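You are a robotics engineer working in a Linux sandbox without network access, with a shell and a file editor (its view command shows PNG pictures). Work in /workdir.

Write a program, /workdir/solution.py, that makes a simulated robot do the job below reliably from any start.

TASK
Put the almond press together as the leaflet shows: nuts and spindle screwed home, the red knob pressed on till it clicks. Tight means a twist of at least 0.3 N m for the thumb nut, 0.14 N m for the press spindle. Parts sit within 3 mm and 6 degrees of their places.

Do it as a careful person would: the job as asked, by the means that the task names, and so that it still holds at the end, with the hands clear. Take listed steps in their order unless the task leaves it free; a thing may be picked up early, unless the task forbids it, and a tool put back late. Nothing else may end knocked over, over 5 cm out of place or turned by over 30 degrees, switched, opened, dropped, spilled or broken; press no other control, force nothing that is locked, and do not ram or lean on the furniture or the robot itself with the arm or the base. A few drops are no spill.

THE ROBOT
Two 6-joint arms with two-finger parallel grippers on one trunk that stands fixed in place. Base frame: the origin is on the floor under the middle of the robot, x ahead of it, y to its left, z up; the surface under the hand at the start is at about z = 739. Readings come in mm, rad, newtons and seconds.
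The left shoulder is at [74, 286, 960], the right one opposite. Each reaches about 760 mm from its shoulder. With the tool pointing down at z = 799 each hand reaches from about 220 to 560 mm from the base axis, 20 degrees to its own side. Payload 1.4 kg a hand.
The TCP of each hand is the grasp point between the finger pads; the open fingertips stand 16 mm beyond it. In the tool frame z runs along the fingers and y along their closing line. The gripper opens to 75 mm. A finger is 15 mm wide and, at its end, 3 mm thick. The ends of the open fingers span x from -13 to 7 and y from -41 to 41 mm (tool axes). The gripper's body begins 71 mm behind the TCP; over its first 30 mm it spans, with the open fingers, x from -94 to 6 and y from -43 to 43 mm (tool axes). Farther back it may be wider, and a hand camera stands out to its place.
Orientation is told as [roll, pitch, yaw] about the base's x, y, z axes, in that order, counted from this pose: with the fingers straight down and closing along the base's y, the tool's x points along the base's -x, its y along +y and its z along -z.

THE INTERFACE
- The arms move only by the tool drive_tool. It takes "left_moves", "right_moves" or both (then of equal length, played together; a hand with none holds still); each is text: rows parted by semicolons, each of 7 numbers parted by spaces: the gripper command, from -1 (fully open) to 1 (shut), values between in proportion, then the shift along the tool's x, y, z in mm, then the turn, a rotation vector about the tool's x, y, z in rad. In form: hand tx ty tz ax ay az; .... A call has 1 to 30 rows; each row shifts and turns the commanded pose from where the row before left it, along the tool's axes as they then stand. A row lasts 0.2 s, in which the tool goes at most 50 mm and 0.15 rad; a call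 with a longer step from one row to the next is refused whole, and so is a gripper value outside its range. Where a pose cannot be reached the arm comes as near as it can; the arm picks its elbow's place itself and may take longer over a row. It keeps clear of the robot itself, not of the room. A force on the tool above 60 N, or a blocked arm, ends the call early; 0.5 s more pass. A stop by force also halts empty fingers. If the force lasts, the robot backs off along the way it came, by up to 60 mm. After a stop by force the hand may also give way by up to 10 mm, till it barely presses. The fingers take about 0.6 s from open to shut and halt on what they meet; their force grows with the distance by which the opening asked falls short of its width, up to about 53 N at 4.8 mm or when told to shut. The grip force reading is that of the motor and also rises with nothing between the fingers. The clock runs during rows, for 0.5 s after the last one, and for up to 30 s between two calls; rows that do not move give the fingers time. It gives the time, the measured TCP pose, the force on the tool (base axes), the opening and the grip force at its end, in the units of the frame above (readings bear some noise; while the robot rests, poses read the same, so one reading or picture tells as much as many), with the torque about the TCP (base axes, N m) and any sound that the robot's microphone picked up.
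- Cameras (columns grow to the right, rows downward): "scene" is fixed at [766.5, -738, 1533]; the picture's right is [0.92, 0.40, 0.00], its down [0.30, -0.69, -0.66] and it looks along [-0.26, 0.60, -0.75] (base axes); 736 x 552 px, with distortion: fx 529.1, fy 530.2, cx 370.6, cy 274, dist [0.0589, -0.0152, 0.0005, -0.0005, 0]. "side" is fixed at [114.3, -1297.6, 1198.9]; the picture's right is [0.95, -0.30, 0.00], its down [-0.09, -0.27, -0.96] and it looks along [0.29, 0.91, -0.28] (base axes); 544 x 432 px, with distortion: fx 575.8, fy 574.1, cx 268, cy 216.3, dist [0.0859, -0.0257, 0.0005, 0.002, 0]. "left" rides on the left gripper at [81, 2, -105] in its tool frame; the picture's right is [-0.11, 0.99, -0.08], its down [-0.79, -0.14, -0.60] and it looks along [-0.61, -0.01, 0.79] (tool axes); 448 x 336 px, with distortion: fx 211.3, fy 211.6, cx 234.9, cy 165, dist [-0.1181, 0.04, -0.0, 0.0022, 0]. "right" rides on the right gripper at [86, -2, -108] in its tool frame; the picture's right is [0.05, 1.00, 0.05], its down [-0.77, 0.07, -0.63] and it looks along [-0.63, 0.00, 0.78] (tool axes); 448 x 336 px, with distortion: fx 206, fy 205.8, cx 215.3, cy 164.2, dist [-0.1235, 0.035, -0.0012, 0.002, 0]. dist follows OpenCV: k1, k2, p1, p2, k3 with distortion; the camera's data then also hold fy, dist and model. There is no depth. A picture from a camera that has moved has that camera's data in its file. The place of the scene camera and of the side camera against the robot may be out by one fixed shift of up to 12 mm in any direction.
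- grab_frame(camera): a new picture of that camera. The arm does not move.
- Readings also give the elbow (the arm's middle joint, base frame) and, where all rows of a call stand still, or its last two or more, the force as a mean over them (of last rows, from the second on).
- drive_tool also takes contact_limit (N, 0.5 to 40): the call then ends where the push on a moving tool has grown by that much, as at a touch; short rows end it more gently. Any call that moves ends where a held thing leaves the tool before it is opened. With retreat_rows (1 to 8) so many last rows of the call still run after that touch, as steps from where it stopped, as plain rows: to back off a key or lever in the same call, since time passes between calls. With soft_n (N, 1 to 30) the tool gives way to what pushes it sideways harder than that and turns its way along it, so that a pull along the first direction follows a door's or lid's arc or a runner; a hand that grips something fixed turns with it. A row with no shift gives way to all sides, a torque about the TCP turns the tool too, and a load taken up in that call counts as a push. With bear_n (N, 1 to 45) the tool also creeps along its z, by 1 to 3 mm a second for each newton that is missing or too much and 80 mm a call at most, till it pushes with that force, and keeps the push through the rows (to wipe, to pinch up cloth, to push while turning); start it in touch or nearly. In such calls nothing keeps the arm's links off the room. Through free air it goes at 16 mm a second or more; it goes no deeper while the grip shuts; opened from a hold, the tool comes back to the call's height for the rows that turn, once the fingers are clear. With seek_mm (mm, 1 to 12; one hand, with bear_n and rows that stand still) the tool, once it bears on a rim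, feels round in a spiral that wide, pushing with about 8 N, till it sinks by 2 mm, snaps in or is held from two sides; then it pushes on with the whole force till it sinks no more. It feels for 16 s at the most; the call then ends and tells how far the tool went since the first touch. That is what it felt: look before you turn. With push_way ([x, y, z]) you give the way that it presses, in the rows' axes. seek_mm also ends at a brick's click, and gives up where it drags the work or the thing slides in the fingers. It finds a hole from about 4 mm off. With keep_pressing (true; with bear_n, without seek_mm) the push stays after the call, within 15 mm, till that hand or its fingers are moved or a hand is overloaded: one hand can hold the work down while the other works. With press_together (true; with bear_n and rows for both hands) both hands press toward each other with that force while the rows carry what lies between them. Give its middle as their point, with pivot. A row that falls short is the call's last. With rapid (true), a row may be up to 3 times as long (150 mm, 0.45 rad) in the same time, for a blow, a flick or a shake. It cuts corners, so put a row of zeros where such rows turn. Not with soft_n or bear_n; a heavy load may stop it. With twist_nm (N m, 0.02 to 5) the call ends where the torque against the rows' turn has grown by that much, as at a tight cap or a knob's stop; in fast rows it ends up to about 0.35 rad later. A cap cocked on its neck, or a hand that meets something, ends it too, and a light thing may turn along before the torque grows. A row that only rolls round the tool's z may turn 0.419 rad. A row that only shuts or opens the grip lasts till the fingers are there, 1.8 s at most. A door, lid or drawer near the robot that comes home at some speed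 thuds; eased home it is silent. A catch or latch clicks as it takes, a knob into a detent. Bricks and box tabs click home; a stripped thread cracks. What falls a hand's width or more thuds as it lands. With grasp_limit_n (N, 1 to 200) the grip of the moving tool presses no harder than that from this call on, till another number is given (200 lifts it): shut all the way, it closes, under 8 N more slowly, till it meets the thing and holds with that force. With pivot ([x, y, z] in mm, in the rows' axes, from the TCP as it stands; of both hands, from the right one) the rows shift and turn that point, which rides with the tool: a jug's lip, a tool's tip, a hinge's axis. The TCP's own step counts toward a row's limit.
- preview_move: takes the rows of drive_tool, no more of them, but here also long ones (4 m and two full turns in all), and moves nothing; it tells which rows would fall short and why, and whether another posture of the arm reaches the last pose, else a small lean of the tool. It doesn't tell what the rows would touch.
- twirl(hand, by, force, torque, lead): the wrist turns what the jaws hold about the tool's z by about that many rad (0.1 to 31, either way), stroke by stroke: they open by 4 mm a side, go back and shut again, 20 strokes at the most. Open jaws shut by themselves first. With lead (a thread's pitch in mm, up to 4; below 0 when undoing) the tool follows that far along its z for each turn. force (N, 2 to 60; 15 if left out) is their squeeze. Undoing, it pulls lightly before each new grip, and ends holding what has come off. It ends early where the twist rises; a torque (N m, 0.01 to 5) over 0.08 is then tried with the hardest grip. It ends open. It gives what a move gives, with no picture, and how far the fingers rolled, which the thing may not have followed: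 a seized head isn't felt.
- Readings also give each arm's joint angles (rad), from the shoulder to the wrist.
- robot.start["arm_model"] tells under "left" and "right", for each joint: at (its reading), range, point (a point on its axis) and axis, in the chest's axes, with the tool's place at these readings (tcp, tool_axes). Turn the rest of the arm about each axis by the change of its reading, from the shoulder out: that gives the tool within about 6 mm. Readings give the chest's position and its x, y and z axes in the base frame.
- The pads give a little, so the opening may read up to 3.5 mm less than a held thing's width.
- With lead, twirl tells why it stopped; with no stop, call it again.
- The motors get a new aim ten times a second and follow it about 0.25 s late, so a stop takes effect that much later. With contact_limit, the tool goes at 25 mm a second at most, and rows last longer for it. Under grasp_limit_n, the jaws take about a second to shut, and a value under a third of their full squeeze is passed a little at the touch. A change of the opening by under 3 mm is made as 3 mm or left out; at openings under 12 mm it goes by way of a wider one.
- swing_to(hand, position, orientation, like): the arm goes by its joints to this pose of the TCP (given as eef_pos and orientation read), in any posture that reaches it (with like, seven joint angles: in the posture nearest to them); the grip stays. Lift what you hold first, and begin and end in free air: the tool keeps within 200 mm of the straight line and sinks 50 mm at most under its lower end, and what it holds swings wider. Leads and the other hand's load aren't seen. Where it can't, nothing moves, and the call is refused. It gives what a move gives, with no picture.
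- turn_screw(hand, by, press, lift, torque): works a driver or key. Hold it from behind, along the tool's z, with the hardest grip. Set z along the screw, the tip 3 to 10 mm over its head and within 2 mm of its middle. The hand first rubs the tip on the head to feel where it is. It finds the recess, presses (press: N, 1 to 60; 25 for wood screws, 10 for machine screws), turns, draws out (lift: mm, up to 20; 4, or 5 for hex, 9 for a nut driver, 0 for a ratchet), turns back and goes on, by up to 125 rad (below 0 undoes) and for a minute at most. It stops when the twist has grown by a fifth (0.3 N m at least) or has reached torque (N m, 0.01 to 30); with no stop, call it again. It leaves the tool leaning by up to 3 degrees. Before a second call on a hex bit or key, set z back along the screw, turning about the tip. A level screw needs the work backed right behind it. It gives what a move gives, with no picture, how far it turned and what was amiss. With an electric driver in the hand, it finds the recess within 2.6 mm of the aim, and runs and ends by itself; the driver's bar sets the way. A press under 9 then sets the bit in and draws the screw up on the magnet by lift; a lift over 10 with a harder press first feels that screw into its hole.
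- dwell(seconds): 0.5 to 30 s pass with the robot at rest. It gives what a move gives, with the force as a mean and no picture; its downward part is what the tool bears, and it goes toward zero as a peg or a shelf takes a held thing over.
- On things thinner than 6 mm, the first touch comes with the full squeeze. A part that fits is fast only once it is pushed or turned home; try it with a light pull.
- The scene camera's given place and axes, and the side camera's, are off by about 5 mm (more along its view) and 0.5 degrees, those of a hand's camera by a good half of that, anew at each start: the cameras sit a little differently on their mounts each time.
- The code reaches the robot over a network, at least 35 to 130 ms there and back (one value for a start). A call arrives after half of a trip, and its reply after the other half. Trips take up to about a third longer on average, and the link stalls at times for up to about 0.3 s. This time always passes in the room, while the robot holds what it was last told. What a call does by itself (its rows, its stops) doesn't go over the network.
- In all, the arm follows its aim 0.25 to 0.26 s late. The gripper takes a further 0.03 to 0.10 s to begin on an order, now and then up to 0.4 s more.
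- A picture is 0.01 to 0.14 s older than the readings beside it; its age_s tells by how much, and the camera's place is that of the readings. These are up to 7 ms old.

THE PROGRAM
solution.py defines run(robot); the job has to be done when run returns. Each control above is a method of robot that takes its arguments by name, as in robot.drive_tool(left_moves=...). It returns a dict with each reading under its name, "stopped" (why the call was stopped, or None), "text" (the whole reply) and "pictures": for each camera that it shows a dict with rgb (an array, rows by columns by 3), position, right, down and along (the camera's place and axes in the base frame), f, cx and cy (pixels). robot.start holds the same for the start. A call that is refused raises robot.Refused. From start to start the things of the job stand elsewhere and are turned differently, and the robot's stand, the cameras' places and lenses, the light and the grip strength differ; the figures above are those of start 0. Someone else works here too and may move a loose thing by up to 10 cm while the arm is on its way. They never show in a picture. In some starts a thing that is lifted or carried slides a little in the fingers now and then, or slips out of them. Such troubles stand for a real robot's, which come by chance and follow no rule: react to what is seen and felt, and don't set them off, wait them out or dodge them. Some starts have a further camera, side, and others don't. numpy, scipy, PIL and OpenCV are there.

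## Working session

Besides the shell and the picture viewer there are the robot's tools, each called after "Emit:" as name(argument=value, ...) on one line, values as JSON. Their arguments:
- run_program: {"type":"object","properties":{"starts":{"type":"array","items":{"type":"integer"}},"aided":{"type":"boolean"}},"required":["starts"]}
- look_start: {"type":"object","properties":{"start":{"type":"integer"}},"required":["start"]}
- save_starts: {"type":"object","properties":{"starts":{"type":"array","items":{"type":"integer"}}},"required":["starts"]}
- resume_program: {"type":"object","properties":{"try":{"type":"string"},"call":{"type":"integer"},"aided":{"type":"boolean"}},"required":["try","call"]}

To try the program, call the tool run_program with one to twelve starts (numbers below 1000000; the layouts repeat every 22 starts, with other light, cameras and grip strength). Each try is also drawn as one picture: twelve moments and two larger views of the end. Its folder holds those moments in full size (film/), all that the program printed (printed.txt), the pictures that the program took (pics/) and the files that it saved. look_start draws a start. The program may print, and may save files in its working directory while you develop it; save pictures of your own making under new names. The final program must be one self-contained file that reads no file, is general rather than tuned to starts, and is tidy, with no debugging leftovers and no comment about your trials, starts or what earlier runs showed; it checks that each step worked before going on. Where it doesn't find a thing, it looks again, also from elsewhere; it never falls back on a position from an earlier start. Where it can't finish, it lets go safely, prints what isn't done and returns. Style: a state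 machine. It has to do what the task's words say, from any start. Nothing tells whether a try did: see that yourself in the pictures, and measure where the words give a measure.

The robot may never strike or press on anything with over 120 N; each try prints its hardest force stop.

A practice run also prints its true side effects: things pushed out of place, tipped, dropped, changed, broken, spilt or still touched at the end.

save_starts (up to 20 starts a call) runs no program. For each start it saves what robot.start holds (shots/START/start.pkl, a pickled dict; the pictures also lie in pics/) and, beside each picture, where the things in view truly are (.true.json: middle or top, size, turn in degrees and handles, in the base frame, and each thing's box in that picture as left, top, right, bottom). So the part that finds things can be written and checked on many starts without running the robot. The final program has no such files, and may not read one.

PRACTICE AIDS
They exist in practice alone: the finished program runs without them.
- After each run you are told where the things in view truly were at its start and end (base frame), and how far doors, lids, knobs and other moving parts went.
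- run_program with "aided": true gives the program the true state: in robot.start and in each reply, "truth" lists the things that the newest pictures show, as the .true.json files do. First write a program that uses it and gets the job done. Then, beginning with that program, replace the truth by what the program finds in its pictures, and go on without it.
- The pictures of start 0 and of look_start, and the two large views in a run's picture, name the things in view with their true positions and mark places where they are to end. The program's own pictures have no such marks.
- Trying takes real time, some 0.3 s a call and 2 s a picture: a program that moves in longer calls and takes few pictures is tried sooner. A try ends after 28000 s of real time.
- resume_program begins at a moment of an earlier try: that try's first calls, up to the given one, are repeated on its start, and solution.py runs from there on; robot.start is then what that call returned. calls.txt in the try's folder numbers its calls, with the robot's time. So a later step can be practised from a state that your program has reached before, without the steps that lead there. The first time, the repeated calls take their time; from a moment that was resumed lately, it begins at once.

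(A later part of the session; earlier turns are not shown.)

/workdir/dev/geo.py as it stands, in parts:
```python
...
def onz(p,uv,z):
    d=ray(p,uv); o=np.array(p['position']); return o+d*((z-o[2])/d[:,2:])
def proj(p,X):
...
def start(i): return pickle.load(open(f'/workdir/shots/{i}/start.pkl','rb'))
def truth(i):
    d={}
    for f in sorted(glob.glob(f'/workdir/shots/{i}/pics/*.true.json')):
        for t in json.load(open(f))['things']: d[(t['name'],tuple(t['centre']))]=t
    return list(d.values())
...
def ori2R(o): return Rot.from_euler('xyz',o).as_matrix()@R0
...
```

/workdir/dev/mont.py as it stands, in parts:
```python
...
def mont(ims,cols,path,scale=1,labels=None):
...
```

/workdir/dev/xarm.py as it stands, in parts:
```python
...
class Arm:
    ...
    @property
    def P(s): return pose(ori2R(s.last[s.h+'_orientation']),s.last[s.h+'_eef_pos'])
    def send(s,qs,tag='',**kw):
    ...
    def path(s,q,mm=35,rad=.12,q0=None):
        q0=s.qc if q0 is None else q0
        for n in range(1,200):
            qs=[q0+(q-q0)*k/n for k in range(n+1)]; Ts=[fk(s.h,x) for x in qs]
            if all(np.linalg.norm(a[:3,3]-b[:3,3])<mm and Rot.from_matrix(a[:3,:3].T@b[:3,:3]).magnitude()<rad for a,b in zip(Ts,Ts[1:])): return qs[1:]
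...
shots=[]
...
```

```bash
cd /workdir
mkdir -p src; cat > src/00_head.py <<'E'
"""Puts the almond press together as its leaflet shows."""

import copy
import itertools
import math

import cv2
import numpy as np
from scipy import ndimage
from scipy.spatial import ConvexHull
from scipy.spatial.transform import Rotation

PI = math.pi
UP = np.array([0.0, 0.0, 1.0])


# ---------------------------------------------------------------- poses

def rx(a):
    c, s = math.cos(a), math.sin(a)
    return np.array([[1, 0, 0], [0, c, -s], [0, s, c]])


def ry(a):
    c, s = math.cos(a), math.sin(a)
    return np.array([[c, 0, s], [0, 1, 0], [-s, 0, c]])


def rz(a):
    c, s = math.cos(a), math.sin(a)
    return np.array([[c, -s, 0], [s, c, 0], [0, 0, 1]])


def rot(vector):
    return cv2.Rodrigues(np.array(vector, float))[0]


def rotvec(R):
    return Rotation.from_matrix(R).as_rotvec()


def pose(R=None, p=(0, 0, 0)):
    T = np.eye(4)
    if R is not None:
        T[:3, :3] = R
    T[:3, 3] = p
    return T


def shift(x=0.0, y=0.0, z=0.0):
    return pose(p=(x, y, z))


def inv(T):
    return pose(T[:3, :3].T, -T[:3, :3].T @ T[:3, 3])


def apply(T, points):
    return np.asarray(points, float) @ T[:3, :3].T + T[:3, 3]


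def nudge(T, twist):
    """T shifted by twist[:3] and turned about its own origin by twist[3:], in outer axes."""
    return pose(rot(twist[3:]) @ T[:3, :3], T[:3, 3] + twist[:3])


def gap(A, B):
    """The twist that nudges A onto B."""
    return np.concatenate([B[:3, 3] - A[:3, 3], rotvec(B[:3, :3] @ A[:3, :3].T)])


def norm(v):
    return np.linalg.norm(v, axis=-1)


def unit(v):
    return v / (norm(v)[..., None] + 1e-12)


def wrap(angle, period=2 * PI):
    return (angle + period / 2) % period - period / 2


def bearing(v):
    return math.atan2(v[1], v[0])


def heading(angle):
    return np.array([math.cos(angle), math.sin(angle), 0.0])


def lean(T):
    """Angle between a pose's z axis and the vertical."""
    return math.acos(np.clip(T[2, 2], -1, 1))
E
cat > src/10_solids.py <<'E'
# ---------------------------------------------------------------- solids

TABLE, WOOD, BRASS, STEEL, GREEN, RED, BLACK, CREAM, MESH, FINGER = range(10)


def line_samples(a, b, step):
    n = max(1, int(norm(b - a) / step))
    return a + np.outer((np.arange(n) + 0.5) / n, b - a), np.tile(unit(b - a), (n, 1))


class Round:
    """A cylinder or pipe along z. `rims` names the end circles that show as edges."""

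    def __init__(self, stuff, r, z0, z1, bore=0.0, at=(0, 0), rims="low high"):
        self.stuff, self.r, self.z0, self.z1, self.bore = stuff, r, z0, z1, bore
        self.at = np.array([*at, 0.0])
        self.rims = [(r, z) for end, z in (("low", z0), ("high", z1)) if end in rims]
        if bore and "high" in rims:
            self.rims.append((bore, z1))
        self.middle = self.at + UP * (z0 + z1) / 2
        self.extent = math.hypot(r, (z1 - z0) / 2)

    def edges(self, eye, step):
        for r, z in self.rims:
            a = np.linspace(0, 2 * PI, max(6, int(2 * PI * r / step)), endpoint=False)
            c, s = np.cos(a), np.sin(a)
            yield np.stack([r * c, r * s, z + 0 * a], 1) + self.at, np.stack([-s, c, 0 * a], 1)
        toward = (eye - self.at)[:2]
        if norm(toward) > self.r and self.z1 - self.z0 > 4:
            for side in (-1, 1):
                a = bearing(toward) + side * math.acos(self.r / norm(toward))
                foot = self.at + self.r * heading(a)
                yield line_samples(foot + UP * self.z0, foot + UP * self.z1, step)

    def cast(self, eye, rays, shrink):
        """Where each ray enters (inf if it misses), and through which face."""
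        o = eye - self.at
        a = rays[:, 0] ** 2 + rays[:, 1] ** 2 + 1e-12
        nearest = -(rays[:, :2] @ o[:2]) / a
        miss = o[:2] @ o[:2] - a * nearest ** 2
        half = np.sqrt(np.maximum((self.r - shrink) ** 2 - miss, 0) / a)
        thin = min(shrink, (self.z1 - self.z0) / 2)
        ta, tb = ((z - o[2]) / (rays[:, 2] + 1e-12) for z in (self.z0 + thin, self.z1 - thin))
        flat = np.minimum(ta, tb)
        enter = np.maximum(flat, nearest - half)
        leave = np.minimum(np.maximum(ta, tb), nearest + half)
        if self.bore:
            half = np.sqrt(np.maximum((self.bore + shrink) ** 2 - miss, 0) / a)
            enter = np.where(abs(enter - nearest) < half, nearest + half, enter)
        return np.where((enter < leave) & (enter > 0), enter, np.inf), (enter > flat).astype(int)

    def distance(self, points):
        r = norm(points[:, :2] - self.at[:2])
        across = np.maximum(r - self.r, self.bore - r) if self.bore else r - self.r
        along = np.maximum(self.z0 - points[:, 2], points[:, 2] - self.z1)
        inside = np.minimum(np.maximum(across, along), 0)
        return inside + np.hypot(np.maximum(across, 0), np.maximum(along, 0))


class Hull:
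    """A convex solid. `lines` (pairs of corners) are the edges that show in pictures."""

    def __init__(self, stuff, corners, lines=()):
        self.stuff, self.corners, self.lines = stuff, np.array(corners, float), lines
        self.planes = np.unique(ConvexHull(self.corners).equations.round(6), axis=0)
        self.middle = self.corners.mean(0)
        self.extent = norm(self.corners - self.middle).max()

    def edges(self, eye, step):
        for a, b in self.lines:
            yield line_samples(self.corners[a], self.corners[b], step)

    def cast(self, eye, rays, shrink):
        rate = rays @ self.planes[:, :3].T + 1e-12
        t = -(self.planes[:, :3] @ eye + self.planes[:, 3] + shrink) / rate
        inward = np.where(rate < 0, t, -np.inf)
        enter, leave = inward.max(1), np.where(rate > 0, t, np.inf).min(1)
        return np.where((enter < leave) & (enter > 0), enter, np.inf), inward.argmax(1)

    def distance(self, points):
        return (points @ self.planes[:, :3].T + self.planes[:, 3]).max(1)


def box(stuff, xs, ys, zs, shown=True):
    lines = [(i, i | bit) for i in range(8) for bit in (1, 2, 4) if not i & bit]
    return Hull(stuff, list(itertools.product(xs, ys, zs)), lines if shown else ())


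def hole(r, z, at=(0, 0)):
    return Round(BLACK, r, z - 0.2, z + 0.05, at=at, rims="high")


class Body:
    """Solids at a pose and a scale."""

    def __init__(self, solids, T, scale=1.0):
        self.solids, self.T, self.scale = solids, T, scale

    def local(self, points):
        return (points - self.T[:3, 3]) @ self.T[:3, :3] / self.scale

    def edges(self, eye, step):
        """Points and tangents along the edges as seen from eye, and the number of each one's curve."""
        curves = [c for s in self.solids for c in s.edges(self.local(eye), step)]
        points, tangents = (np.vstack(part) for part in zip(*curves))
        number = np.repeat(np.arange(len(curves)), [len(c[0]) for c in curves])
        return apply(self.T, points * self.scale), tangents @ self.T[:3, :3].T, number

    def distance(self, points):
        local = self.local(points)
        return self.scale * np.min([s.distance(local) for s in self.solids], axis=0)


def cast(bodies, eye, rays, shrink=0.0):
    """Range, stuff and face number of what each unit ray meets first."""
    best = np.full(len(rays), 1e6)
    stuff, face = np.full(len(rays), TABLE), np.zeros(len(rays), int)
    for body in bodies:
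        o, d = body.local(eye), rays @ body.T[:3, :3]
        for solid in body.solids:
            to = solid.middle - o
            near = np.flatnonzero(to @ to - (d @ to) ** 2 < solid.extent ** 2)
            if len(near):
                t, entered = solid.cast(o, d[near], shrink)
                first = t * body.scale < best[near]
                hit = near[first]
                best[hit], stuff[hit], face[hit] = t[first] * body.scale, solid.stuff, entered[first]
    return best, stuff, face
E
cat > dev/shapes_p.py <<'E'
D=dict(bw=96,by0=-96,by1=96,plate=14,step=-24,top=70,rodx=74,rody=36,rodr=4,rodz=198.5,ringy=-54,ringo=30.5,ringi=26.5,ringz=17.5,p1x=14,p1y=-17,p2x=38,p2y=75,pinr=3.8,pinz=79,
 cupr=26,cupb=23,cupz=36.5,cupl=25,
 str=28,stb=23,stz0=14,stz1=25,str2=13,
 panr=49,panb=45,panz=23,spw=8,spz0=9,spz1=21,spy=-88,
 sir=38,siz=3,sipr=5,sipz=20, bar=38,bab=35.5,baz=58, rar=34,raz=10,rasr=11.5,rasz=65, capr=16,capz=13,
 yl=94,yw=15.5,yz=14,ybr=12,ybb=7,ybz=20,yhr=4.7,yhx=74, tur=9.5,tub=4.7,tuz=100,
 s0r=5,s0z=28,s1r=6.3,s1z=56,s2r=13.5,s2z=71,s3r=5,s3z=79.5, knr=28,knz=15, nur=14,nuz=16,nuz0=6,nur2=9,nub=4.3,
 hl=91,hw=24,hz=29,hhx=62,hhr=7.5,
 f0y=2.5,f0z=14,fx=5.5,f1y=6.4,f1z=-13,f2y=23,f2z=-56,f3y=23,f3z=-47,fbx=-4,fb2x=-43,fb2z=-42)
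def shapes(D):
    globals().update({'_'+k:v for k,v in D.items()})
    S={
    "base":[box(WOOD,(-_bw,_bw),(_by0,_by1),(0,_plate)),box(WOOD,(-_bw,_bw),(_step,_by1),(_plate,_top)),Round(BRASS,_ringo,_plate+.5,_ringz,_ringi,(0,_ringy))]
        +[Round(STEEL,_rodr,_top,_rodz,at=(s*_rodx,_rody)) for s in(-1,1)]+[Round(BRASS,_pinr,_top,_pinz,at=(s*x,y)) for s in(-1,1) for x,y in((_p1x,_p1y),(_p2x,_p2y))],
    "cup":[Round(CREAM,_cupr,8,_cupz,_cupb,rims="high"),Round(CREAM,_cupl,0,8,rims="low")],
    "strainer":[Round(GREEN,_str,_stz0,_stz1,_stb),Round(STEEL,_str2,0,8,rims=""),Round(STEEL,_stb,_stz0,_stz0+1,rims="")],
    "pan":[Round(GREEN,_panr,0,_panz,_panb),Round(GREEN,_panb+1,0,3,rims=""),box(GREEN,(-_spw,_spw),(_spy,-46),(_spz0,_spz1))],
    "sieve":[Round(STEEL,_sir,0,_siz),Round(STEEL,_sipr,_siz,_sipz)],
    "basket":[Round(MESH,_bar,0,_baz,_bab)],
    "ram":[Round(WOOD,_rar,0,_raz),Round(WOOD,_rasr,_raz,_rasz)],
    "cap":[Round(BLACK,_capr,0,_capz)],
    "yoke":[box(GREEN,(-_yl,_yl),(-_yw,_yw),(0,_yz)),Round(BRASS,_ybr,_yz,_ybz),hole(_ybb,_ybz),hole(_yhr,_yz,(-_yhx,0)),hole(_yhr,_yz,(_yhx,0))],
    "tube":[Round(STEEL,_tur,0,_tuz),hole(_tub,_tuz)],
    "spindle":[Round(STEEL,_s0r,0,_s0z,rims="low"),Round(STEEL,_s1r,_s0z,_s1z,rims=""),Round(STEEL,_s2r,_s1z,_s2z),Round(STEEL,_s3r,_s2z,_s3z,rims="high")],
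    "knob":[Round(RED,_knr,0,_knz)],
    "nut":[Round(BRASS,_nur,_nuz0,_nuz),Round(BRASS,_nur2,0,_nuz0,rims="low"),hole(_nub,_nuz)],
    "holder":[box(WOOD,(-_hl,_hl),(-_hw,_hw),(0,_hz)),hole(_hhr,_hz,(_hhx,0))],
    }
    return S
E
cat > src/20_picture.py <<'E'
# ---------------------------------------------------------------- pictures

# Log colours are compared as lightness, redness and yellowness; hue counts more than shade.
OPPONENT = np.array([[0.33, 0.34, 0.33], [2.0, -2.0, 0.0], [1.0, 1.0, -2.0]], np.float32)
TONES = np.zeros((10, 3))


class Picture:
    """One camera picture with its lens."""

    def __init__(self, camera, data):
        self.camera = camera
        self.rgb = cv2.GaussianBlur(np.asarray(data["rgb"], np.float32), (0, 0), 0.6) + 12
        self.size = np.array(self.rgb.shape[1::-1])
        self.focus = np.array([data["f"], data.get("fy", data["f"])])
        self.centre = np.array([data["cx"], data["cy"]])
        self.lens = np.array(data.get("dist", np.zeros(5)), float)
        axes = np.array([data["right"], data["down"], data["along"]], float).T
        self.told = pose(Rotation.from_matrix(axes).as_matrix(), data["position"])
        self.slope_cache = {}

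    def project(self, points):
        """Pixels of points given in the camera's axes."""
        x, y = np.clip(points[..., :2] / np.maximum(points[..., 2:], 1.0), -3, 3).T
        k1, k2, p1, p2, k3 = self.lens
        r2 = x * x + y * y
        radial = 1 + r2 * (k1 + r2 * (k2 + r2 * k3))
        radial = np.where((r2 < 3) & (points[..., 2].T > 1), radial, 1e3)
        u = x * radial + 2 * p1 * x * y + p2 * (r2 + 2 * x * x)
        v = y * radial + 2 * p2 * x * y + p1 * (r2 + 2 * y * y)
        return np.array([u, v]).T * self.focus + self.centre

    def rays(self, pixels):
        flat = (np.asarray(pixels, float).reshape(-1, 1, 2) - self.centre) / self.focus
        xy = cv2.undistortPoints(flat, np.eye(3), self.lens).reshape(-1, 2)
        return unit(np.column_stack([xy, np.ones(len(xy))]))

    def within(self, pixels, border=0):
        return ((pixels >= border) & (pixels <= self.size - 1 - border)).all(-1)

    def sample(self, pixels):
        return cv2.remap(self.rgb, pixels.astype(np.float32), None, cv2.INTER_LINEAR,
                         borderMode=cv2.BORDER_REPLICATE)

    def slopes(self, blur):
        """Per pixel, the colour step of an edge across the columns and across the rows."""
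        if blur not in self.slope_cache:
            tone = cv2.GaussianBlur(np.log(self.rgb) @ OPPONENT.T, (0, 0), blur)
            gain = math.hypot(blur, 1.2) * 2.5 / 8
            self.slope_cache[blur] = np.concatenate(
                [cv2.Sobel(tone, -1, *way, scale=gain) for way in ((1, 0), (0, 1))], axis=2)
        return self.slope_cache[blur]


class Outline:
    """The edge points of a body that show from a camera pose, and the colour step due at each."""

    def __init__(self, picture, camera, body, screens, spacing=3.5):
        self.picture = picture
        eye = camera[:3, 3]
        pixel = norm(body.T[:3, 3] - eye) / picture.focus[0]
        self.step = spacing * pixel
        points, tangents, curve = body.edges(eye, self.step)
        rays, ranges = unit(points - eye), norm(points - eye)
        across = np.cross(rays, tangents)
        keep = (norm(across) > 0.25) & picture.within(picture.project(apply(inv(camera), points)), 3)
        keep = np.flatnonzero(keep)
        bodies = [body, *screens]
        keep = keep[cast(bodies, eye, rays[keep], 0.3)[0] > ranges[keep] - 1.0]
        aside = unit(across[keep]) / picture.focus[0]
        probes = unit(np.vstack([rays[keep] + k * aside for k in (-1.3, 1.3, -3.5, 3.5)]))
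        depth, stuff, face = (a.reshape(4, -1) for a in cast(bodies, eye, probes))
        differs = stuff[0] != stuff[1]
        jumps = abs(depth[0] - depth[1]) > 12 * pixel
        real = differs | jumps | (face[0] != face[1])
        if body.solids[0].stuff != FINGER:
            real &= ~((stuff == FINGER) & (depth < ranges[keep])).any(0)
        keep = keep[real]
        self.keep = keep
        self.points = body.local(points[keep])
        self.tangents = tangents[keep] @ body.T[:3, :3]
        self.curve = curve[keep]
        self.stuff = stuff[:2, real]
        self.border = differs[real]
        due = TONES[self.stuff[1]] - TONES[self.stuff[0]]
        self.signed = norm(due) > 0.55
        self.due = np.where(self.signed[:, None], unit(due), [1.0, 0.0, 0.0])
        self.place(camera, body)

    def __len__(self):
        return len(self.points)

    def place(self, camera, body):
        """Projects the points anew. `flow` is how their pixels move as they shift in the room."""
        self.world = apply(body.T, self.points * body.scale)
        seen = apply(inv(camera), self.world)
        self.pixels = self.picture.project(seen)
        self.flow = np.stack([(self.picture.project(seen + 0.05 * axis) - self.pixels) / 0.05
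                              for axis in camera[:3, :3]], axis=2)
        along = unit(np.einsum("nij,nj->ni", self.flow, self.tangents @ body.T[:3, :3].T))
        self.normals = along[:, ::-1] * [-1, 1]

    def motion(self, about):
        """Pixel motion (n, 2, 6) for a twist of the body about a point."""
        return np.concatenate([self.flow, np.cross((self.world - about)[:, None], self.flow)], axis=2)

    def score(self, pixels, blur, pick):
        """For trial pixels (trials, n, 2) of the picked points: how much each lies on a fitting edge."""
        slopes = self.picture.slopes(blur)
        u, v = np.clip(np.rint(pixels).astype(int), 0, self.picture.size - 1).transpose(2, 0, 1)
        weights = (self.normals[pick, :, None] * self.due[pick, None, :]).reshape(-1, 6).astype(np.float32)
        step = np.einsum("tnc,nc->tn", slopes[v, u], weights)
        step = np.where(self.signed[pick], step, abs(step))
        return step / (abs(step) + 0.5)

    def match(self, reach):
        """Per point: how far along its normal the picture's edge lies, and how clear it is (0 to 1)."""
        offsets = np.arange(-reach - 1, reach + 1.01, 0.5)
        line = self.pixels[:, None] + offsets[:, None] * self.normals[:, None]
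        along = (self.normals[:, ::-1] * [1, -1])[:, None]
        colours = sum(self.picture.sample(line + k * along) for k in (-1.1, 0, 1.1)) / 3
        level = colours[:, abs(offsets) < 2.6].mean(1, keepdims=True)
        steps = 3 * ((colours[:, 2:] - colours[:, :-2]) / level) @ OPPONENT.T
        strength = np.where(self.signed[:, None], np.einsum("nkc,nc->nk", steps, self.due), norm(steps))
        before, here, after = strength[:, :-2], strength[:, 1:-1], strength[:, 2:]
        offsets = offsets[2:-2]
        merit = np.where((here >= before) & (here > after), here, 0) * np.exp(-(offsets / reach) ** 2)
        at = (np.arange(len(merit)), merit.argmax(1))
        bend = np.minimum(before[at] - 2 * here[at] + after[at], -1e-6)
        offset = offsets[at[1]] + np.clip(0.25 * (before[at] - after[at]) / bend, -0.25, 0.25)
        clear = np.where(merit[at] > 0, np.clip((here[at] - 0.08) / 0.3, 0, 1), 0)
        return offset, clear


def best_draw(outlines, motions, spread, rng, draws=1200):
    """Searches a normal spread of errors for the one that lays the outlines best on their edges.

    motions[i] (n, 2, d) is the pixel motion of outlines[i] per unit of the d errors.
    """
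    values, axes = np.linalg.eigh(spread)
    root = axes * np.sqrt(np.maximum(values, 0))
    picks = []
    for outline in outlines:
        border = np.flatnonzero(outline.border)
        picks.append(rng.permutation(border)[:int(8 + 3 * math.sqrt(len(border)))])
    motions = [(m[pick] @ root).astype(np.float32) for m, pick in zip(motions, picks)]
    stacked = np.vstack([m.reshape(-1, len(root)) for m in motions])
    if not len(stacked):
        return np.zeros(len(root)), 0.0
    sway, ways = np.linalg.eigh(2 * stacked.T @ stacked / len(stacked))
    sway = np.sqrt(np.maximum(sway, 1e-6))
    trials = 1.2 * rng.standard_normal((draws, len(root))) * (sway > 1.5) @ ways.T
    for blur in (4.0, 4.0, 2.0, 2.0, 1.0, 1.0)[0 if sway.max() > 6 else 2:]:
        merit = sum(o.score(o.pixels[pick] + np.einsum("nid,td->tni", m, trials, optimize=True), blur, pick).sum(1)
                    for o, m, pick in zip(outlines, motions, picks)) / (len(stacked) / 2)
        order = np.argsort(0.002 * (trials ** 2).sum(1) - merit)[:15]
        best = trials[order]
        jitter = rng.standard_normal((285, len(root))) * np.minimum(0.5 * blur / sway, 0.5) @ ways.T
        trials = np.vstack([best, np.repeat(best, 19, axis=0) + jitter])
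    return root @ best[0], merit[order[0]]
E
cat > dev/build.py <<'E'
import glob,sys
def source(upto='99'):
    return '\n\n'.join(open(f).read().rstrip('\n')+'\n' for f in sorted(glob.glob('/workdir/src/*.py')) if f.split('/')[-1][:2]<=upto)
if __name__=='__main__':
    s=source()
    for f in sys.argv[1:]: s+='\n\n'+open(f).read()
    open('/workdir/solution.py','w').write(s); compile(s,'solution.py','exec'); print(len(s.splitlines()),'lines')
E
cat > dev/fit0.py <<'E'
import sys,time,pickle,glob; sys.path.insert(0,'/workdir/dev')
import geo; from mont import mont
for f in sorted(glob.glob('/workdir/src/[012]0*.py')): exec(compile(open(f).read(),f,'exec'))
exec(open('/workdir/dev/shapes_p.py').read())
np.set_printoptions(precision=2,suppress=True,linewidth=200)
KIND={'press base':'base','catch cup':'cup','cup strainer':'strainer','drip pan':'pan','sieve plate':'sieve','pulp basket':'basket','press ram':'ram','thrust cap':'cap','press yoke':'yoke','spacer tube':'tube','press spindle':'spindle','press knob':'knob','thumb nut':'nut','spindle holder':'holder'}
def tpose(t,k,z0):
    kind=KIND[t['name']]; R=rz(np.radians(t['yaw'])); p=np.array([*t['centre'][:2],z0])
    if kind=='tube': p[2]+=5*k
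    if kind=='pan': p+=R@[0,19.7*k,0]
    if kind=='spindle':
        R=R@ry(np.radians(81.7)); p=np.array(t['centre'])-R[:,2]*39.7*k
    return pose(R,p)
def tworld(th):
    b=[t for t in th if t['name']=='press base'][0]; k=(b['size'][0]+b['size'][1]+b['size'][2])/584
    z0=np.mean([t['centre'][2]-t['size'][2]/2 for t in th if t['name'] in KIND and KIND[t['name']] not in('tube','spindle')]+[b['foot_top_z'][0]]*4)
    return [(KIND[t['name']],tpose(t,k,z0)) for t in th if t['name'] in KIND],k,z0
def draw(rgb,outs,z=2):
    im=cv2.resize(rgb,None,fx=z,fy=z,interpolation=cv2.INTER_CUBIC)
    for o in outs:
        if not len(o): continue
        off,cl=o.match(2)
        for u,f,c in zip(o.pixels,off,cl): cv2.circle(im,tuple(np.rint(((u+.5)*z-.5)*16).astype(int)),12,(0,255,255) if abs(f)<1 and c>.3 else (255,0,255),-1,cv2.LINE_AA,4)
    return im
def fitcam(pic,C,bodies,spread,rng,extra=(),coarse=True):
    mk=lambda:[Outline(pic,C,b,[c for c in bodies if c is not b]+list(extra(C) if extra else [])) for b in bodies]
    C0=C
    if coarse:
        outs=[o for o in mk() if len(o)>3]
        if not outs: return C,[],np.eye(6)*1e3,0
        d,m=best_draw(outs,[-o.motion(C[:3,3]) for o in outs],spread,rng,3000); C=nudge(C,d)
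    for it,reach in enumerate((4,3,2,2,1.5,1.5)):
        if it in(0,3): outs=mk()
        H=np.linalg.inv(spread*4); g=H@gap(C,C0); n=ok=0
        for o,b in zip(outs,bodies):
            if not len(o): continue
            o.place(C,b); off,cl=o.match(reach); J=-np.einsum('ni,nid->nd',o.normals,o.motion(C[:3,3]))
            w=cl*np.where(o.border,1,.3)/(1+(off/(.4*reach))**2); H=H+J.T@(J*w[:,None]); g=g+J.T@(w*off); n+=o.border.sum(); ok+=((abs(off)<1)&(cl>.3)&o.border).sum()
        C=nudge(C,np.linalg.solve(H,g))
    for o,b in zip(outs,bodies): o.place(C,b)
    return C,outs,np.linalg.inv(H),ok/max(n,1)
E
cat > /tmp/m.py <<'E'
exec(open('/workdir/dev/fit0.py').read())
S=shapes(D); rng=np.random.default_rng(0); ims=[]; col={}
for i in range(20):
    s=geo.start(i); W,k,z0=tworld(geo.truth(i)); W=[w for w in W if w[0]!='spindle']; B=[Body(S[n],T,k) for n,T in W]
    pic=Picture('scene',s['pictures']['scene']); t=time.time()
    C,outs,cov,q=fitcam(pic,pic.told,B,np.diag([8,8,8,.007,.007,.007])**2,rng)
    print(i,gap(pic.told,C)*[1,1,1,57,57,57],round(q,2),round(time.time()-t,2))
    if i in(8,): ims.append(draw(s['pictures']['scene']['rgb'],outs,3)[250:,300:1750])
    tab=[];cs={}
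    for (n,T),o in zip(W,outs):
        if not len(o): continue
        for side,sg in((0,-1),(1,1)):
            c=np.log(pic.sample((o.pixels+sg*2.2*o.normals)[:,None])[:,0])@OPPONENT.T
            c2=np.log(pic.sample((o.pixels-sg*2.2*o.normals)[:,None])[:,0])@OPPONENT.T
            for m in set(o.stuff[side])-{0}:
                sel=(o.stuff[side]==m)&(o.stuff[1-side]==0)
                if sel.sum()>5 and np.mean(abs(o.match(2)[0][sel])<1)>.6: col.setdefault((n,int(m)),[]).append(np.median((c-c2)[sel],0))
for k,v in sorted(col.items()): print(k,len(v),np.median(v,0),np.std(v,0))
mont(ims,1,'v/a.png')
E
python3 /tmp/m.py
```

```text
0 [-13.24  10.88  -2.99  -0.02  -0.27  -0.02] 0.77 0.27
1 [-1.45 -1.25  4.4  -0.55 -0.23 -0.33] 0.79 0.34
2 [ 1.16 -4.02  4.59  0.11  0.35  0.15] 0.72 0.29
3 [ 2.04 -4.91 -2.44 -0.21  0.56  0.05] 0.85 0.23
4 [ 7.89  5.84 -5.11 -0.57  0.12  0.05] 0.78 0.28
5 [-0.33 -2.02 -4.19  0.41  0.01  0.09] 0.82 0.28
6 [ 3.42  4.64 -3.89  0.2  -0.12 -0.14] 0.78 0.27
7 [-9.03  4.77  0.46 -0.28  0.25 -0.34] 0.74 0.25
8 [ 1.84 -2.1  -9.98 -0.02 -0.67  0.25] 0.67 0.26
9 [-14.63   2.58  -7.7   -0.05  -0.05   0.34] 0.81 0.22
10 [  8.7    3.71 -14.1   -0.06   0.1    0.5 ] 0.86 0.23
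11 [  0.91   0.11 -16.69   0.04   0.21  -0.44] 0.72 0.27
12 [-2.38 -4.84  0.31 -0.3   0.04 -0.32] 0.7 0.26
13 [ 6.56  7.4  -5.11 -0.   -0.01  0.01] 0.7 0.23
14 [10.1  -3.81 -1.83  0.62  0.7   0.2 ] 0.7 0.24
15 [ 0.89  8.92 -4.82 -0.39  0.02 -0.41] 0.82 0.32
16 [  0.4    3.58 -13.2    0.09   0.31   0.08] 0.81 0.26
17 [17.33  0.13 -3.43 -0.4   0.33 -0.26] 0.83 0.21
18 [ 4.72 -3.97  5.98 -0.04 -0.39 -0.38] 0.68 0.23
19 [  7.97  -4.58 -10.63   0.22   0.07  -0.34] 0.84 0.26
('base', 1) 29 [-0.18  0.28  0.5 ] [0.14 0.12 0.16]
('base', 3) 24 [-0.2   0.01 -0.05] [0.23 0.09 0.14]
('basket', 8) 32 [-0.28 -0.05 -0.1 ] [0.43 0.04 0.07]
('cap', 6) 20 [-0.69 -0.06 -0.17] [0.27 0.04 0.07]
('cup', 7) 14 [-0.05 -0.02 -0.05] [0.1  0.05 0.08]
('holder', 1) 28 [-0.1   0.27  0.42] [0.17 0.09 0.16]
('knob', 5) 18 [-0.51  1.47  0.69] [0.19 0.31 0.39]
('nut', 2) 40 [-0.11  0.22  1.04] [0.22 0.14 0.4 ]
('pan', 4) 30 [-0.74 -0.77 -0.08] [0.26 0.25 0.1 ]
('ram', 1) 21 [-0.17  0.34  0.39] [0.13 0.09 0.15]
('ram', 3) 1 [ 0.15 -0.04 -0.11] [0. 0. 0.]
('sieve', 3) 20 [ 0.09 -0.12 -0.29] [0.24 0.06 0.1 ]
('strainer', 4) 18 [-0.47 -0.77 -0.11] [0.22 0.24 0.1 ]
('tube', 3) 39 [ 0.04 -0.09 -0.24] [0.19 0.07 0.16]
('yoke', 4) 38 [-0.51 -0.83 -0.12] [0.24 0.27 0.14]
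```

View /workdir/v/a.png

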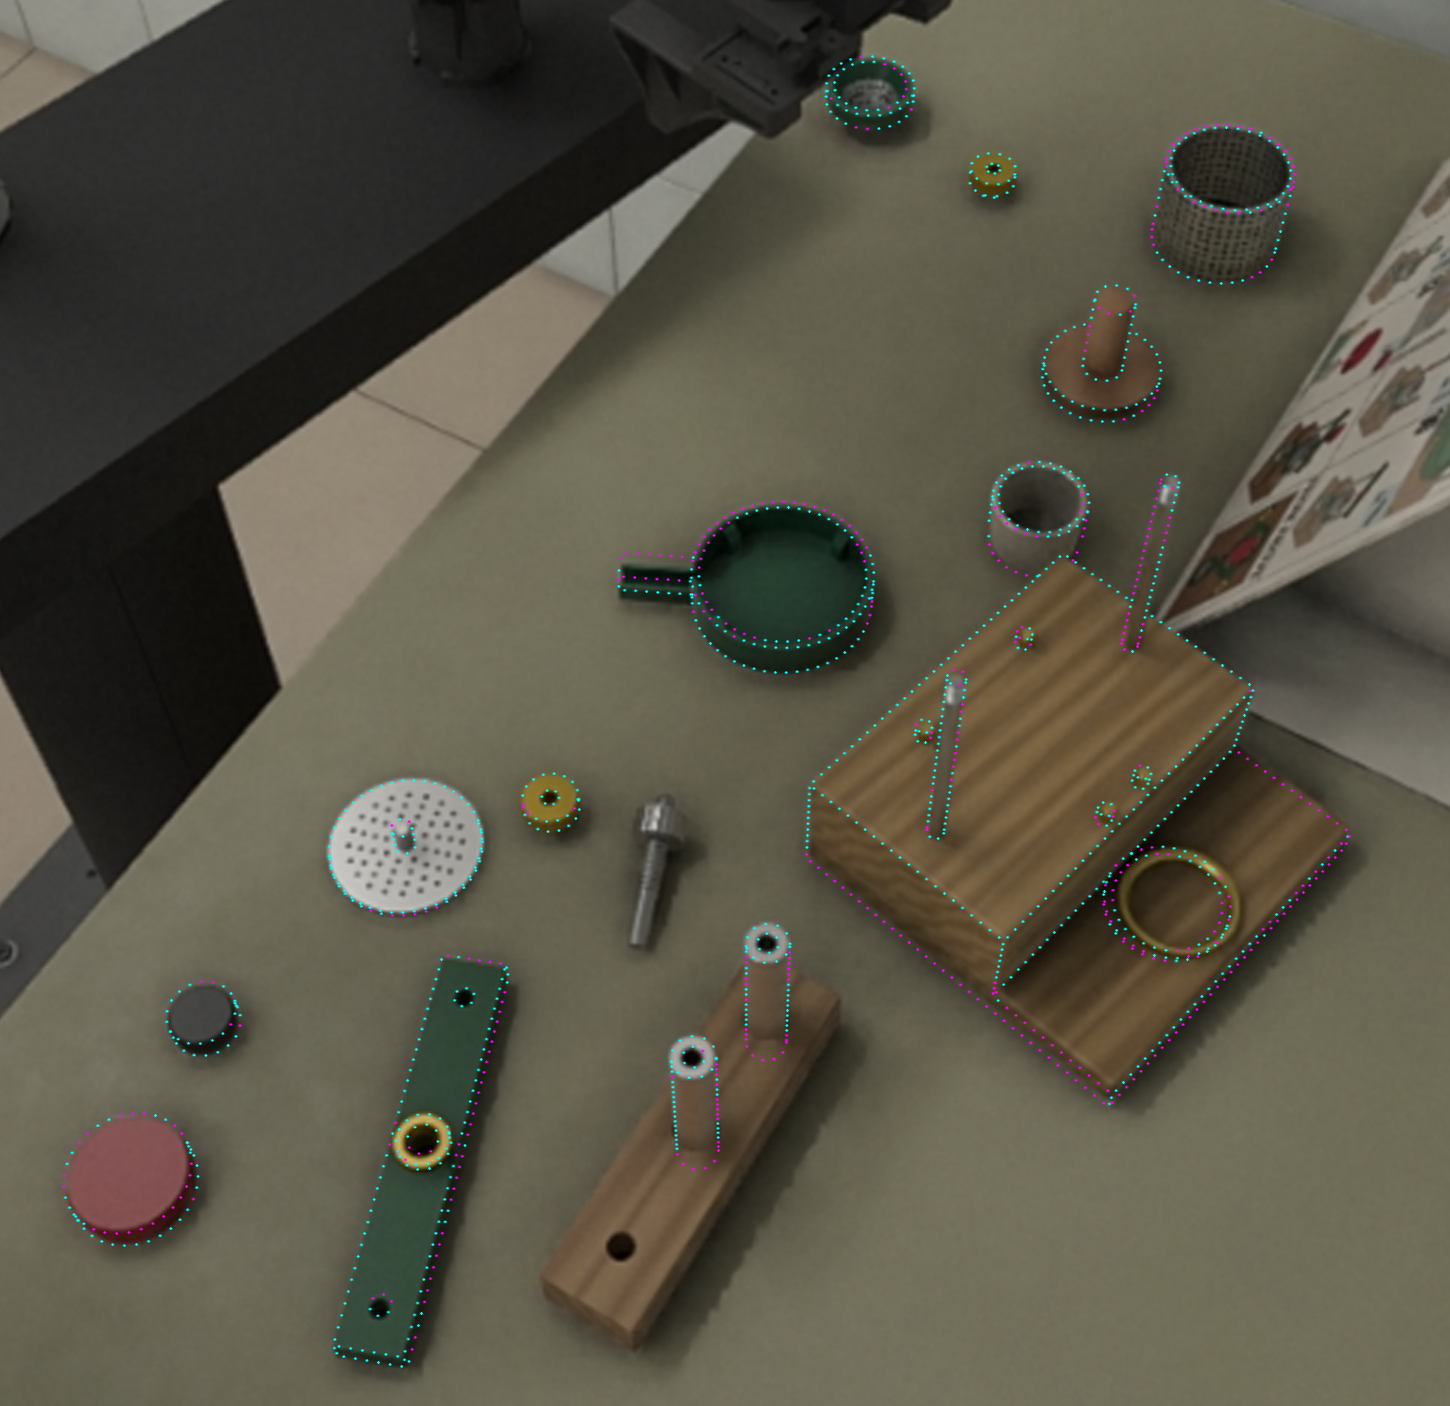

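```bash
cd /workdir; python3 - <<'E'
s=open('src/20_picture.py').read()
s=s.replace("TONES = np.zeros((10, 3))",'''# Roughly how each stuff differs from a plain table top, in those terms.
TONES = np.array([
    [0.0, 0.0, 0.0], [-0.15, 0.3, 0.55], [0.05, 0.2, 1.2], [0.0, -0.1, -0.25], [-0.6, -0.85, -0.1],
    [-0.5, 1.6, 0.7], [-0.9, -0.07, -0.2], [0.0, -0.03, -0.1], [-0.3, -0.05, -0.1], [-0.7, -0.08, -0.3]])''')
open('src/20_picture.py','w').write(s)
s=open('dev/shapes_p.py').read()
s=s.replace("    return S",'''    for n,s,y2,z2 in(("fa",-1,_f2y,_f2z),("fb",1,_f3y,_f3z)):
        xk=_fbx+(_fb2x-_fbx)*(_f1z-_f0z)/(_fb2z-_f0z)
        S[n]=[Hull(FINGER,[(_fx,0,_f0z),(_fx,s*_f0y,_f0z),(_fx,s*_f1y,_f1z),(_fx,0,_f1z),(_fbx,0,_f0z),(_fbx,s*_f0y,_f0z),(xk,0,_f1z),(xk,s*4,_f1z)],[(0,1),(1,2),(0,4),(4,6)]),
          Hull(FINGER,[(_fx,s*_f1y,_f1z),(_fx,s*y2,z2),(xk,0,_f1z),(_fb2x,0,_fb2z),(_fx,0,_f1z),(xk,s*4,_f1z),(_fx,s*25,-70),(_fx,0,-70),(-60,0,-70),(-60,s*20,-70)],[(0,1),(2,3)])]
    S["palm"]=[box(FINGER,(-94,7),(-48,48),(-110,-61),False)]
    return S''').replace("spz0=9,spz1=21","spz0=1,spz1=12").replace("ringy=-54","ringy=-59")
open('dev/shapes_p.py','w').write(s)
E
cat >> dev/fit0.py <<'E'
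import os
if os.path.exists('/workdir/dev/dims.pkl'): D.update(pickle.load(open('/workdir/dev/dims.pkl','rb')))
def dshapes(keys):
    out={k:shapes({**D,k:D[k]+1e-4}) for k in keys}; S=shapes(D); eye=np.array([100,170,200.]); dep={}
    for k in keys:
        for n in S:
            if n=='palm': continue
            a=Body(S[n],np.eye(4)).edges(eye,3.137)[0]; b=Body(out[k][n],np.eye(4)).edges(eye,3.137)[0]
            if a.shape!=b.shape or abs(a-b).max()>1e-9: dep.setdefault(n,[]).append(k)
    return S,out,dep
def dimjac(o,b,n,eye,keys,dS,dep):
    J=np.zeros((len(o),len(keys))); P=b.edges(eye,o.step)[0]; g=np.einsum('ni,nij->nj',o.normals,o.flow)
    for k in dep.get(n,[]):
        Q=Body(dS[k][n],b.T,b.scale).edges(eye,o.step)[0]
        if Q.shape==P.shape: J[:,keys.index(k)]=((Q-P)[o.keep]*g).sum(1)/1e-4
    return J
def tooltold(r,h): return pose(geo.ori2R(r[h+'_orientation']),r[h+'_eef_pos'])
def fingers(S,T,op): return [Body(S['fa'],T@shift(y=-op/2)),Body(S['fb'],T@shift(y=op/2)),Body(S['palm'],T)]
E
cat > /tmp/m.py <<'E'
exec(open('/workdir/dev/fit0.py').read())
rng=np.random.default_rng(0); G=[]
for i in range(20):
    s=geo.start(i)
    for h in('left','right'):
        p=Picture(h,s['pictures'][h]); M=inv(tooltold(s,h))@p.told; G.append(dict(M0=M,M=M,pics=[(p,75)]))
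SS=pickle.load(open('runs/004_start11/shots.pkl','rb')); G[22]['pics']+=[(Picture('left',SS[43]['pic']),75),(Picture('left',SS[49]['pic']),0)]*5
keys='f0y f0z fx f1y f1z f2y f3y fbx fb2x'.split(); D0=dict(D); P=np.diag([2,2,2,.004,.004,.004])**2
S=shapes(D)
for g in G:
    g['M']=fitcam(g['pics'][0][0],g['M0'],fingers(S,np.eye(4),75)[:2],P,rng,lambda C:fingers(S,np.eye(4),75)[2:])[0]
for it,reach in enumerate((4,3,3,2,2,2,2)):
    S,dS,dep=dshapes(keys); HH=np.eye(len(keys))*.1; gg=.1*np.array([D0[k]-D[k] for k in keys]); R=[]
    for g in G:
        H=np.zeros((6+len(keys),)*2); v=np.zeros(6+len(keys)); H[:6,:6]=np.linalg.inv(P); v[:6]=H[:6,:6]@gap(g['M'],g['M0']); C=g['M']; g['o']=[]
        for p,op in g['pics']:
            B=fingers(S,np.eye(4),op)
            for n,b in zip(('fa','fb'),B):
                o=Outline(p,C,b,[c for c in B if c is not b],2); off,cl=o.match(reach); w=cl*o.border/(1+(off/(.3*reach))**2); R+=list(off[o.border]); g['o'].append(o)
                J=np.c_[-np.einsum('ni,nid->nd',o.normals,o.motion(C[:3,3])),dimjac(o,b,n,C[:3,3],keys,dS,dep)]; H+=J.T@(J*w[:,None]); v+=J.T@(w*off)
        A=np.linalg.inv(H[:6,:6]); HH+=H[6:,6:]-H[6:,:6]@A@H[:6,6:]; gg+=v[6:]-H[6:,:6]@A@v[:6]; g['s']=(A,H,v)
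    d=np.linalg.solve(HH,gg)
    for k,x in zip(keys,d): D[k]+=x
    for g in G: A,H,v=g['s']; g['M']=nudge(g['M'],A@(v[:6]-H[:6,6:]@d))
print(np.median(np.abs(R)),{k:round(float(D[k]),2) for k in keys})
E=np.array([gap(g['M0'],g['M'])*[1,1,1,57,57,57] for g in G]); print(E.mean(0),E.std(0),abs(E).max(0)); print(norm(E[:,:3]))
E=np.array([gap(G[0]['M0'],g['M0'])*[1,1,1,57,57,57] for g in G]); print(np.mean([g['M0'] for g in G],0),E.std(0))
pickle.dump({k:D[k] for k in keys},open('dev/dims.pkl','wb'))
mont([draw((G[i]['pics'][j][0].rgb-12).astype(np.uint8),G[i]['o'][2*j:2*j+2],3)[400:850,330:1080] for i,j in((22,1),(22,2),(3,0),(8,0))],2,'v/a.png')
E
python3 /tmp/m.py
```

```text
0.11827312336867206 {'f0y': 1.03, 'f0z': 14.69, 'fx': 8.87, 'f1y': 6.37, 'f1z': -14.56, 'f2y': 23.46, 'f3y': 19.95, 'fbx': -6.52, 'fb2x': -44.68}
[ 0.01  0.54  0.01 -0.06  0.02 -0.01] [2.54 1.81 2.39 0.13 0.08 0.11] [7.76 6.05 6.24 0.3  0.18 0.27]
[ 3.14  3.05  2.7   4.91  1.03  3.33  4.79  3.02  2.01  2.29  3.84  0.85  2.91  4.98  5.33  5.39  4.74  2.01 10.12  0.86  3.29  1.39  2.71  3.53  2.81  1.88  1.63  7.44  1.73  2.88  2.8   2.35  4.24
  7.61  1.58  7.58  3.95  1.74  1.99  1.83]
[[  -0.04   -0.78   -0.61   84.1 ]
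 [   0.99   -0.04   -0.01   -0.67]
 [  -0.01   -0.61    0.79 -108.65]
 [   0.      0.      0.      1.  ]] [3.3  8.56 1.79 2.21 2.52 6.17]
```

View /workdir/v/a.png

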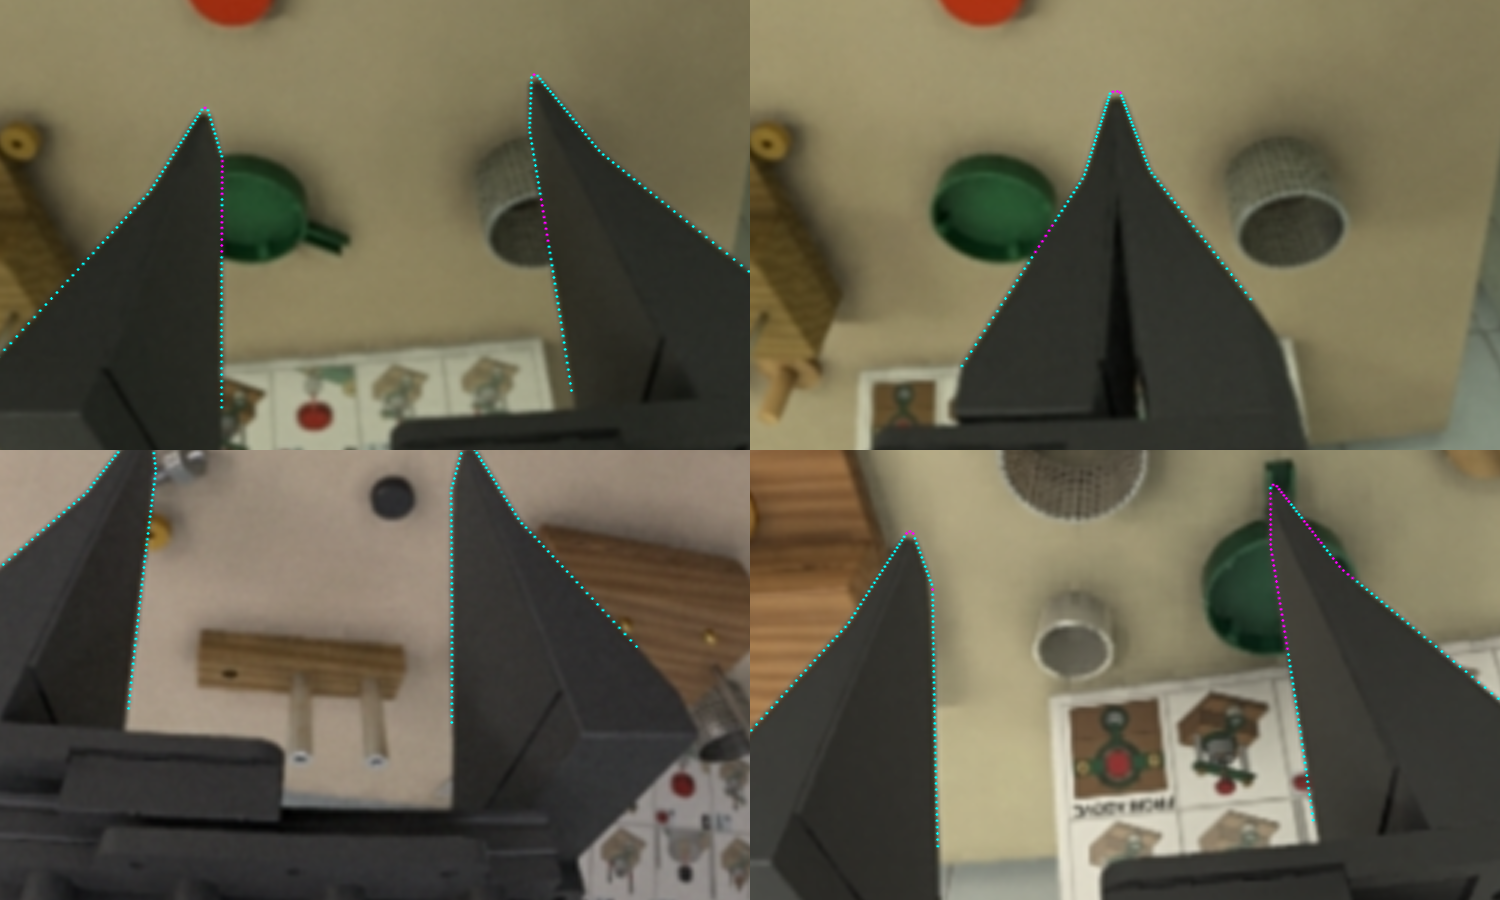

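```bash
cd /workdir; python3 - <<'E'
s=open('dev/shapes_p.py').read()
s=s.replace("(_fx,0,_f0z)","(_fx,s*_fi0,_f0z)").replace("(_fbx,0,_f0z)","(_fbx,s*_fi0,_f0z)").replace("(xk,0,_f1z)","(xk,s*_fi1,_f1z)").replace("(_fb2x,0,_fb2z)","(_fb2x,s*_fi2,_fb2z)").replace("fx=5.5","fx=7,fi0=.3,fi1=.6,fi2=1").replace("f0z=14","f0z=16")
open('dev/shapes_p.py','w').write(s)
s=open('/tmp/m.py').read().replace("f0z fx f1y","f0z fi0 fi1 fi2 f1y"); open('/tmp/m.py','w').write(s)
E
rm dev/dims.pkl; python3 /tmp/m.py | head -2
cat > dev/fit1.py <<'E'
exec(open('/workdir/dev/fit0.py').read())
rng=np.random.default_rng(0); S=shapes(D); OUT=[]
for run in sys.argv[2:]:
    SS=pickle.load(open(f'runs/{run}/shots.pkl','rb')); i=int(run.split('start')[1])%22
    th=geo.truth(i)
    if i==11: th.append(dict(name='spindle holder',centre=[698,-280,763],size=[178,47,28],yaw=-101)); SS=SS[:41]
    if i==18: th.append(dict(name='spindle holder',centre=[631,-444,747],size=[178,47,28],yaw=-96))
    W,k,z0=tworld(th); B=[Body(S[n],T,k) for n,T in W]; M={}
    # spindle direction from the scene picture
    pic=Picture('scene',[s for s in SS if s['cam']=='scene'][0]['pic'] if i!=11 else geo.start(11)['pictures']['scene'])
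    C=fitcam(pic,pic.told,[b for b,w in zip(B,W) if w[0]!='spindle'],np.diag([8,8,8,.007,.007,.007])**2,rng)[0]
    j=[w[0] for w in W].index('spindle'); t=[t for t in th if t['name']=='press spindle'][0]; sc=[]
    for y in range(0,360,3):
        o=Outline(pic,C,Body(S['spindle'],tpose({**t,'yaw':y},k,z0),k),[],2); sc.append(o.score(o.pixels[None],1.,np.flatnonzero(o.border)).mean())
    y=3*np.argmax(sc); print('spindle',t['yaw'],y); W[j]=('spindle',tpose({**t,'yaw':y},k,z0)); B[j].T=W[j][1]
    for h in('left','right'):
        E=[]
        for s in [s for s in SS if s['cam']==h][:9]:
            p=Picture(h,s['pic']); M0=inv(tooltold(s['read'],h))@p.told; F=fingers(S,np.eye(4),75)
            E.append(gap(np.eye(4),inv(M0)@fitcam(p,M0,F[:2],np.diag([2,2,2,.002,.002,.002])**2,rng,lambda C:F[2:])[0]))
        M[h]=(np.median([gap(np.eye(4),inv(tooltold(s['read'],h))@Picture(h,s['pic']).told) for s in SS if s['cam']==h],0),np.median(E,0)); print(h,M[h][1]*[1,1,1,57,57,57],np.std(E,0)*[1,1,1,57,57,57])
    V=[]
    for n,s in enumerate(SS):
        h=s['cam']; p=Picture(h,s['pic'])
        if h in M:
            Mt=nudge(np.eye(4),M[h][0]); Mh=Mt@nudge(np.eye(4),M[h][1]); T=p.told@inv(Mt); q=geo.ik(h,T); C0=T@Mh
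            if q is None: continue
            _,P,A=geo.fk(h,q,True); J=np.vstack([np.cross(A,C0[:3,3]-P).T,A.T])
            past=[v['dq'] for v in V if v['cam']==h and v['qual']>.55]; sp=J@np.diag([.025,.03,.03,.03,.03,.03])**2@J.T+np.diag([1,1,1,.003,.003,.003])**2
            ex=lambda C:fingers(S,C@inv(Mh),75); c=[]
            if past: c.append(fitcam(p,geo.fk(h,q+np.median(past,0))@Mh,B,sp/4,rng,ex))
            if not c or c[0][3]<.6: c.append(fitcam(p,C0,B,sp,rng,ex))
            C,outs,cov,qual=max(c,key=lambda x:x[3]); dq=np.linalg.solve(J,gap(C0,C))
            V.append(dict(n=n,cam=h,tag=s['tag'],C=C,cov=cov,qual=qual,q=q,dq=dq,M=Mh,qc=s.get('qc'),N=sum(map(len,outs))))
        else:
            C,outs,cov,qual=fitcam(p,p.told,B,np.diag([8,8,8,.007,.007,.007])**2,rng); V.append(dict(n=n,cam=h,tag=s['tag'],C=C,cov=cov,qual=qual))
    print(run,np.array([v['qual'] for v in V])); OUT.append(dict(run=run,W=W,k=k,z0=z0,V=V))
pickle.dump(OUT,open(sys.argv[1],'wb'))
E
export OMP_NUM_THREADS=1; time (python3 dev/fit1.py dev/cal_a.pkl 004_start11 005_start26 005_start9 > /tmp/a.txt & python3 dev/fit1.py dev/cal_b.pkl 005_start13 005_start18; wait; cat /tmp/a.txt)
```

```text
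0.09381464067834006 {'f0y': 1.61, 'f0z': 11.42, 'fi0': -1.04, 'fi1': -0.35, 'fi2': 1.31, 'f1y': 6.25, 'f1z': -14.45, 'f2y': 23.42, 'f3y': 19.92, 'fbx': -4.91, 'fb2x': -50.57}
[-1.79  0.57  0.01 -0.07 -0.04  0.01] [2.54 1.83 2.36 0.13 0.09 0.09] [7.52 6.18 6.21 0.31 0.2  0.2 ]Traceback (most recent call last):
  File "/workdir/dev/fit1.py", line 14, in <module>
    o=Outline(pic,C,Body(S['spindle'],tpose({**t,'yaw':y},k,z0),k),[],2); sc.append(o.score(o.pixels[None],1.,np.flatnonzero(o.border)).mean())
                                                                                    ~~~~~~~^^^^^^^^^^^^^^^^^^^^^^^^^^^^^^^^^^^^^^^^^^^^
  File "/workdir/src/20_picture.py", line 115, in score
    step = np.einsum("tnc,nc->tn", slopes[v, u], weights)
    return c_einsum(*operands, **kwargs)
ValueError: operands could not be broadcast together with remapped shapes [original->remapped]: (1,62,6)->(1,62,6) (57,6)->(57,6) 
Traceback (most recent call last):
  File "/workdir/dev/fit1.py", line 14, in <module>
    o=Outline(pic,C,Body(S['spindle'],tpose({**t,'yaw':y},k,z0),k),[],2); sc.append(o.score(o.pixels[None],1.,np.flatnonzero(o.border)).mean())
                                                                                    ~~~~~~~^^^^^^^^^^^^^^^^^^^^^^^^^^^^^^^^^^^^^^^^^^^^
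  File "/workdir/src/20_picture.py", line 115, in score
    step = np.einsum("tnc,nc->tn", slopes[v, u], weights)
ValueError: operands could not be broadcast together with remapped shapes [original->remapped]: (1,98,6)->(1,98,6) (84,6)->(84,6) 

real	0m0.616s
user	0m1.022s
sys	0m0.163s
```

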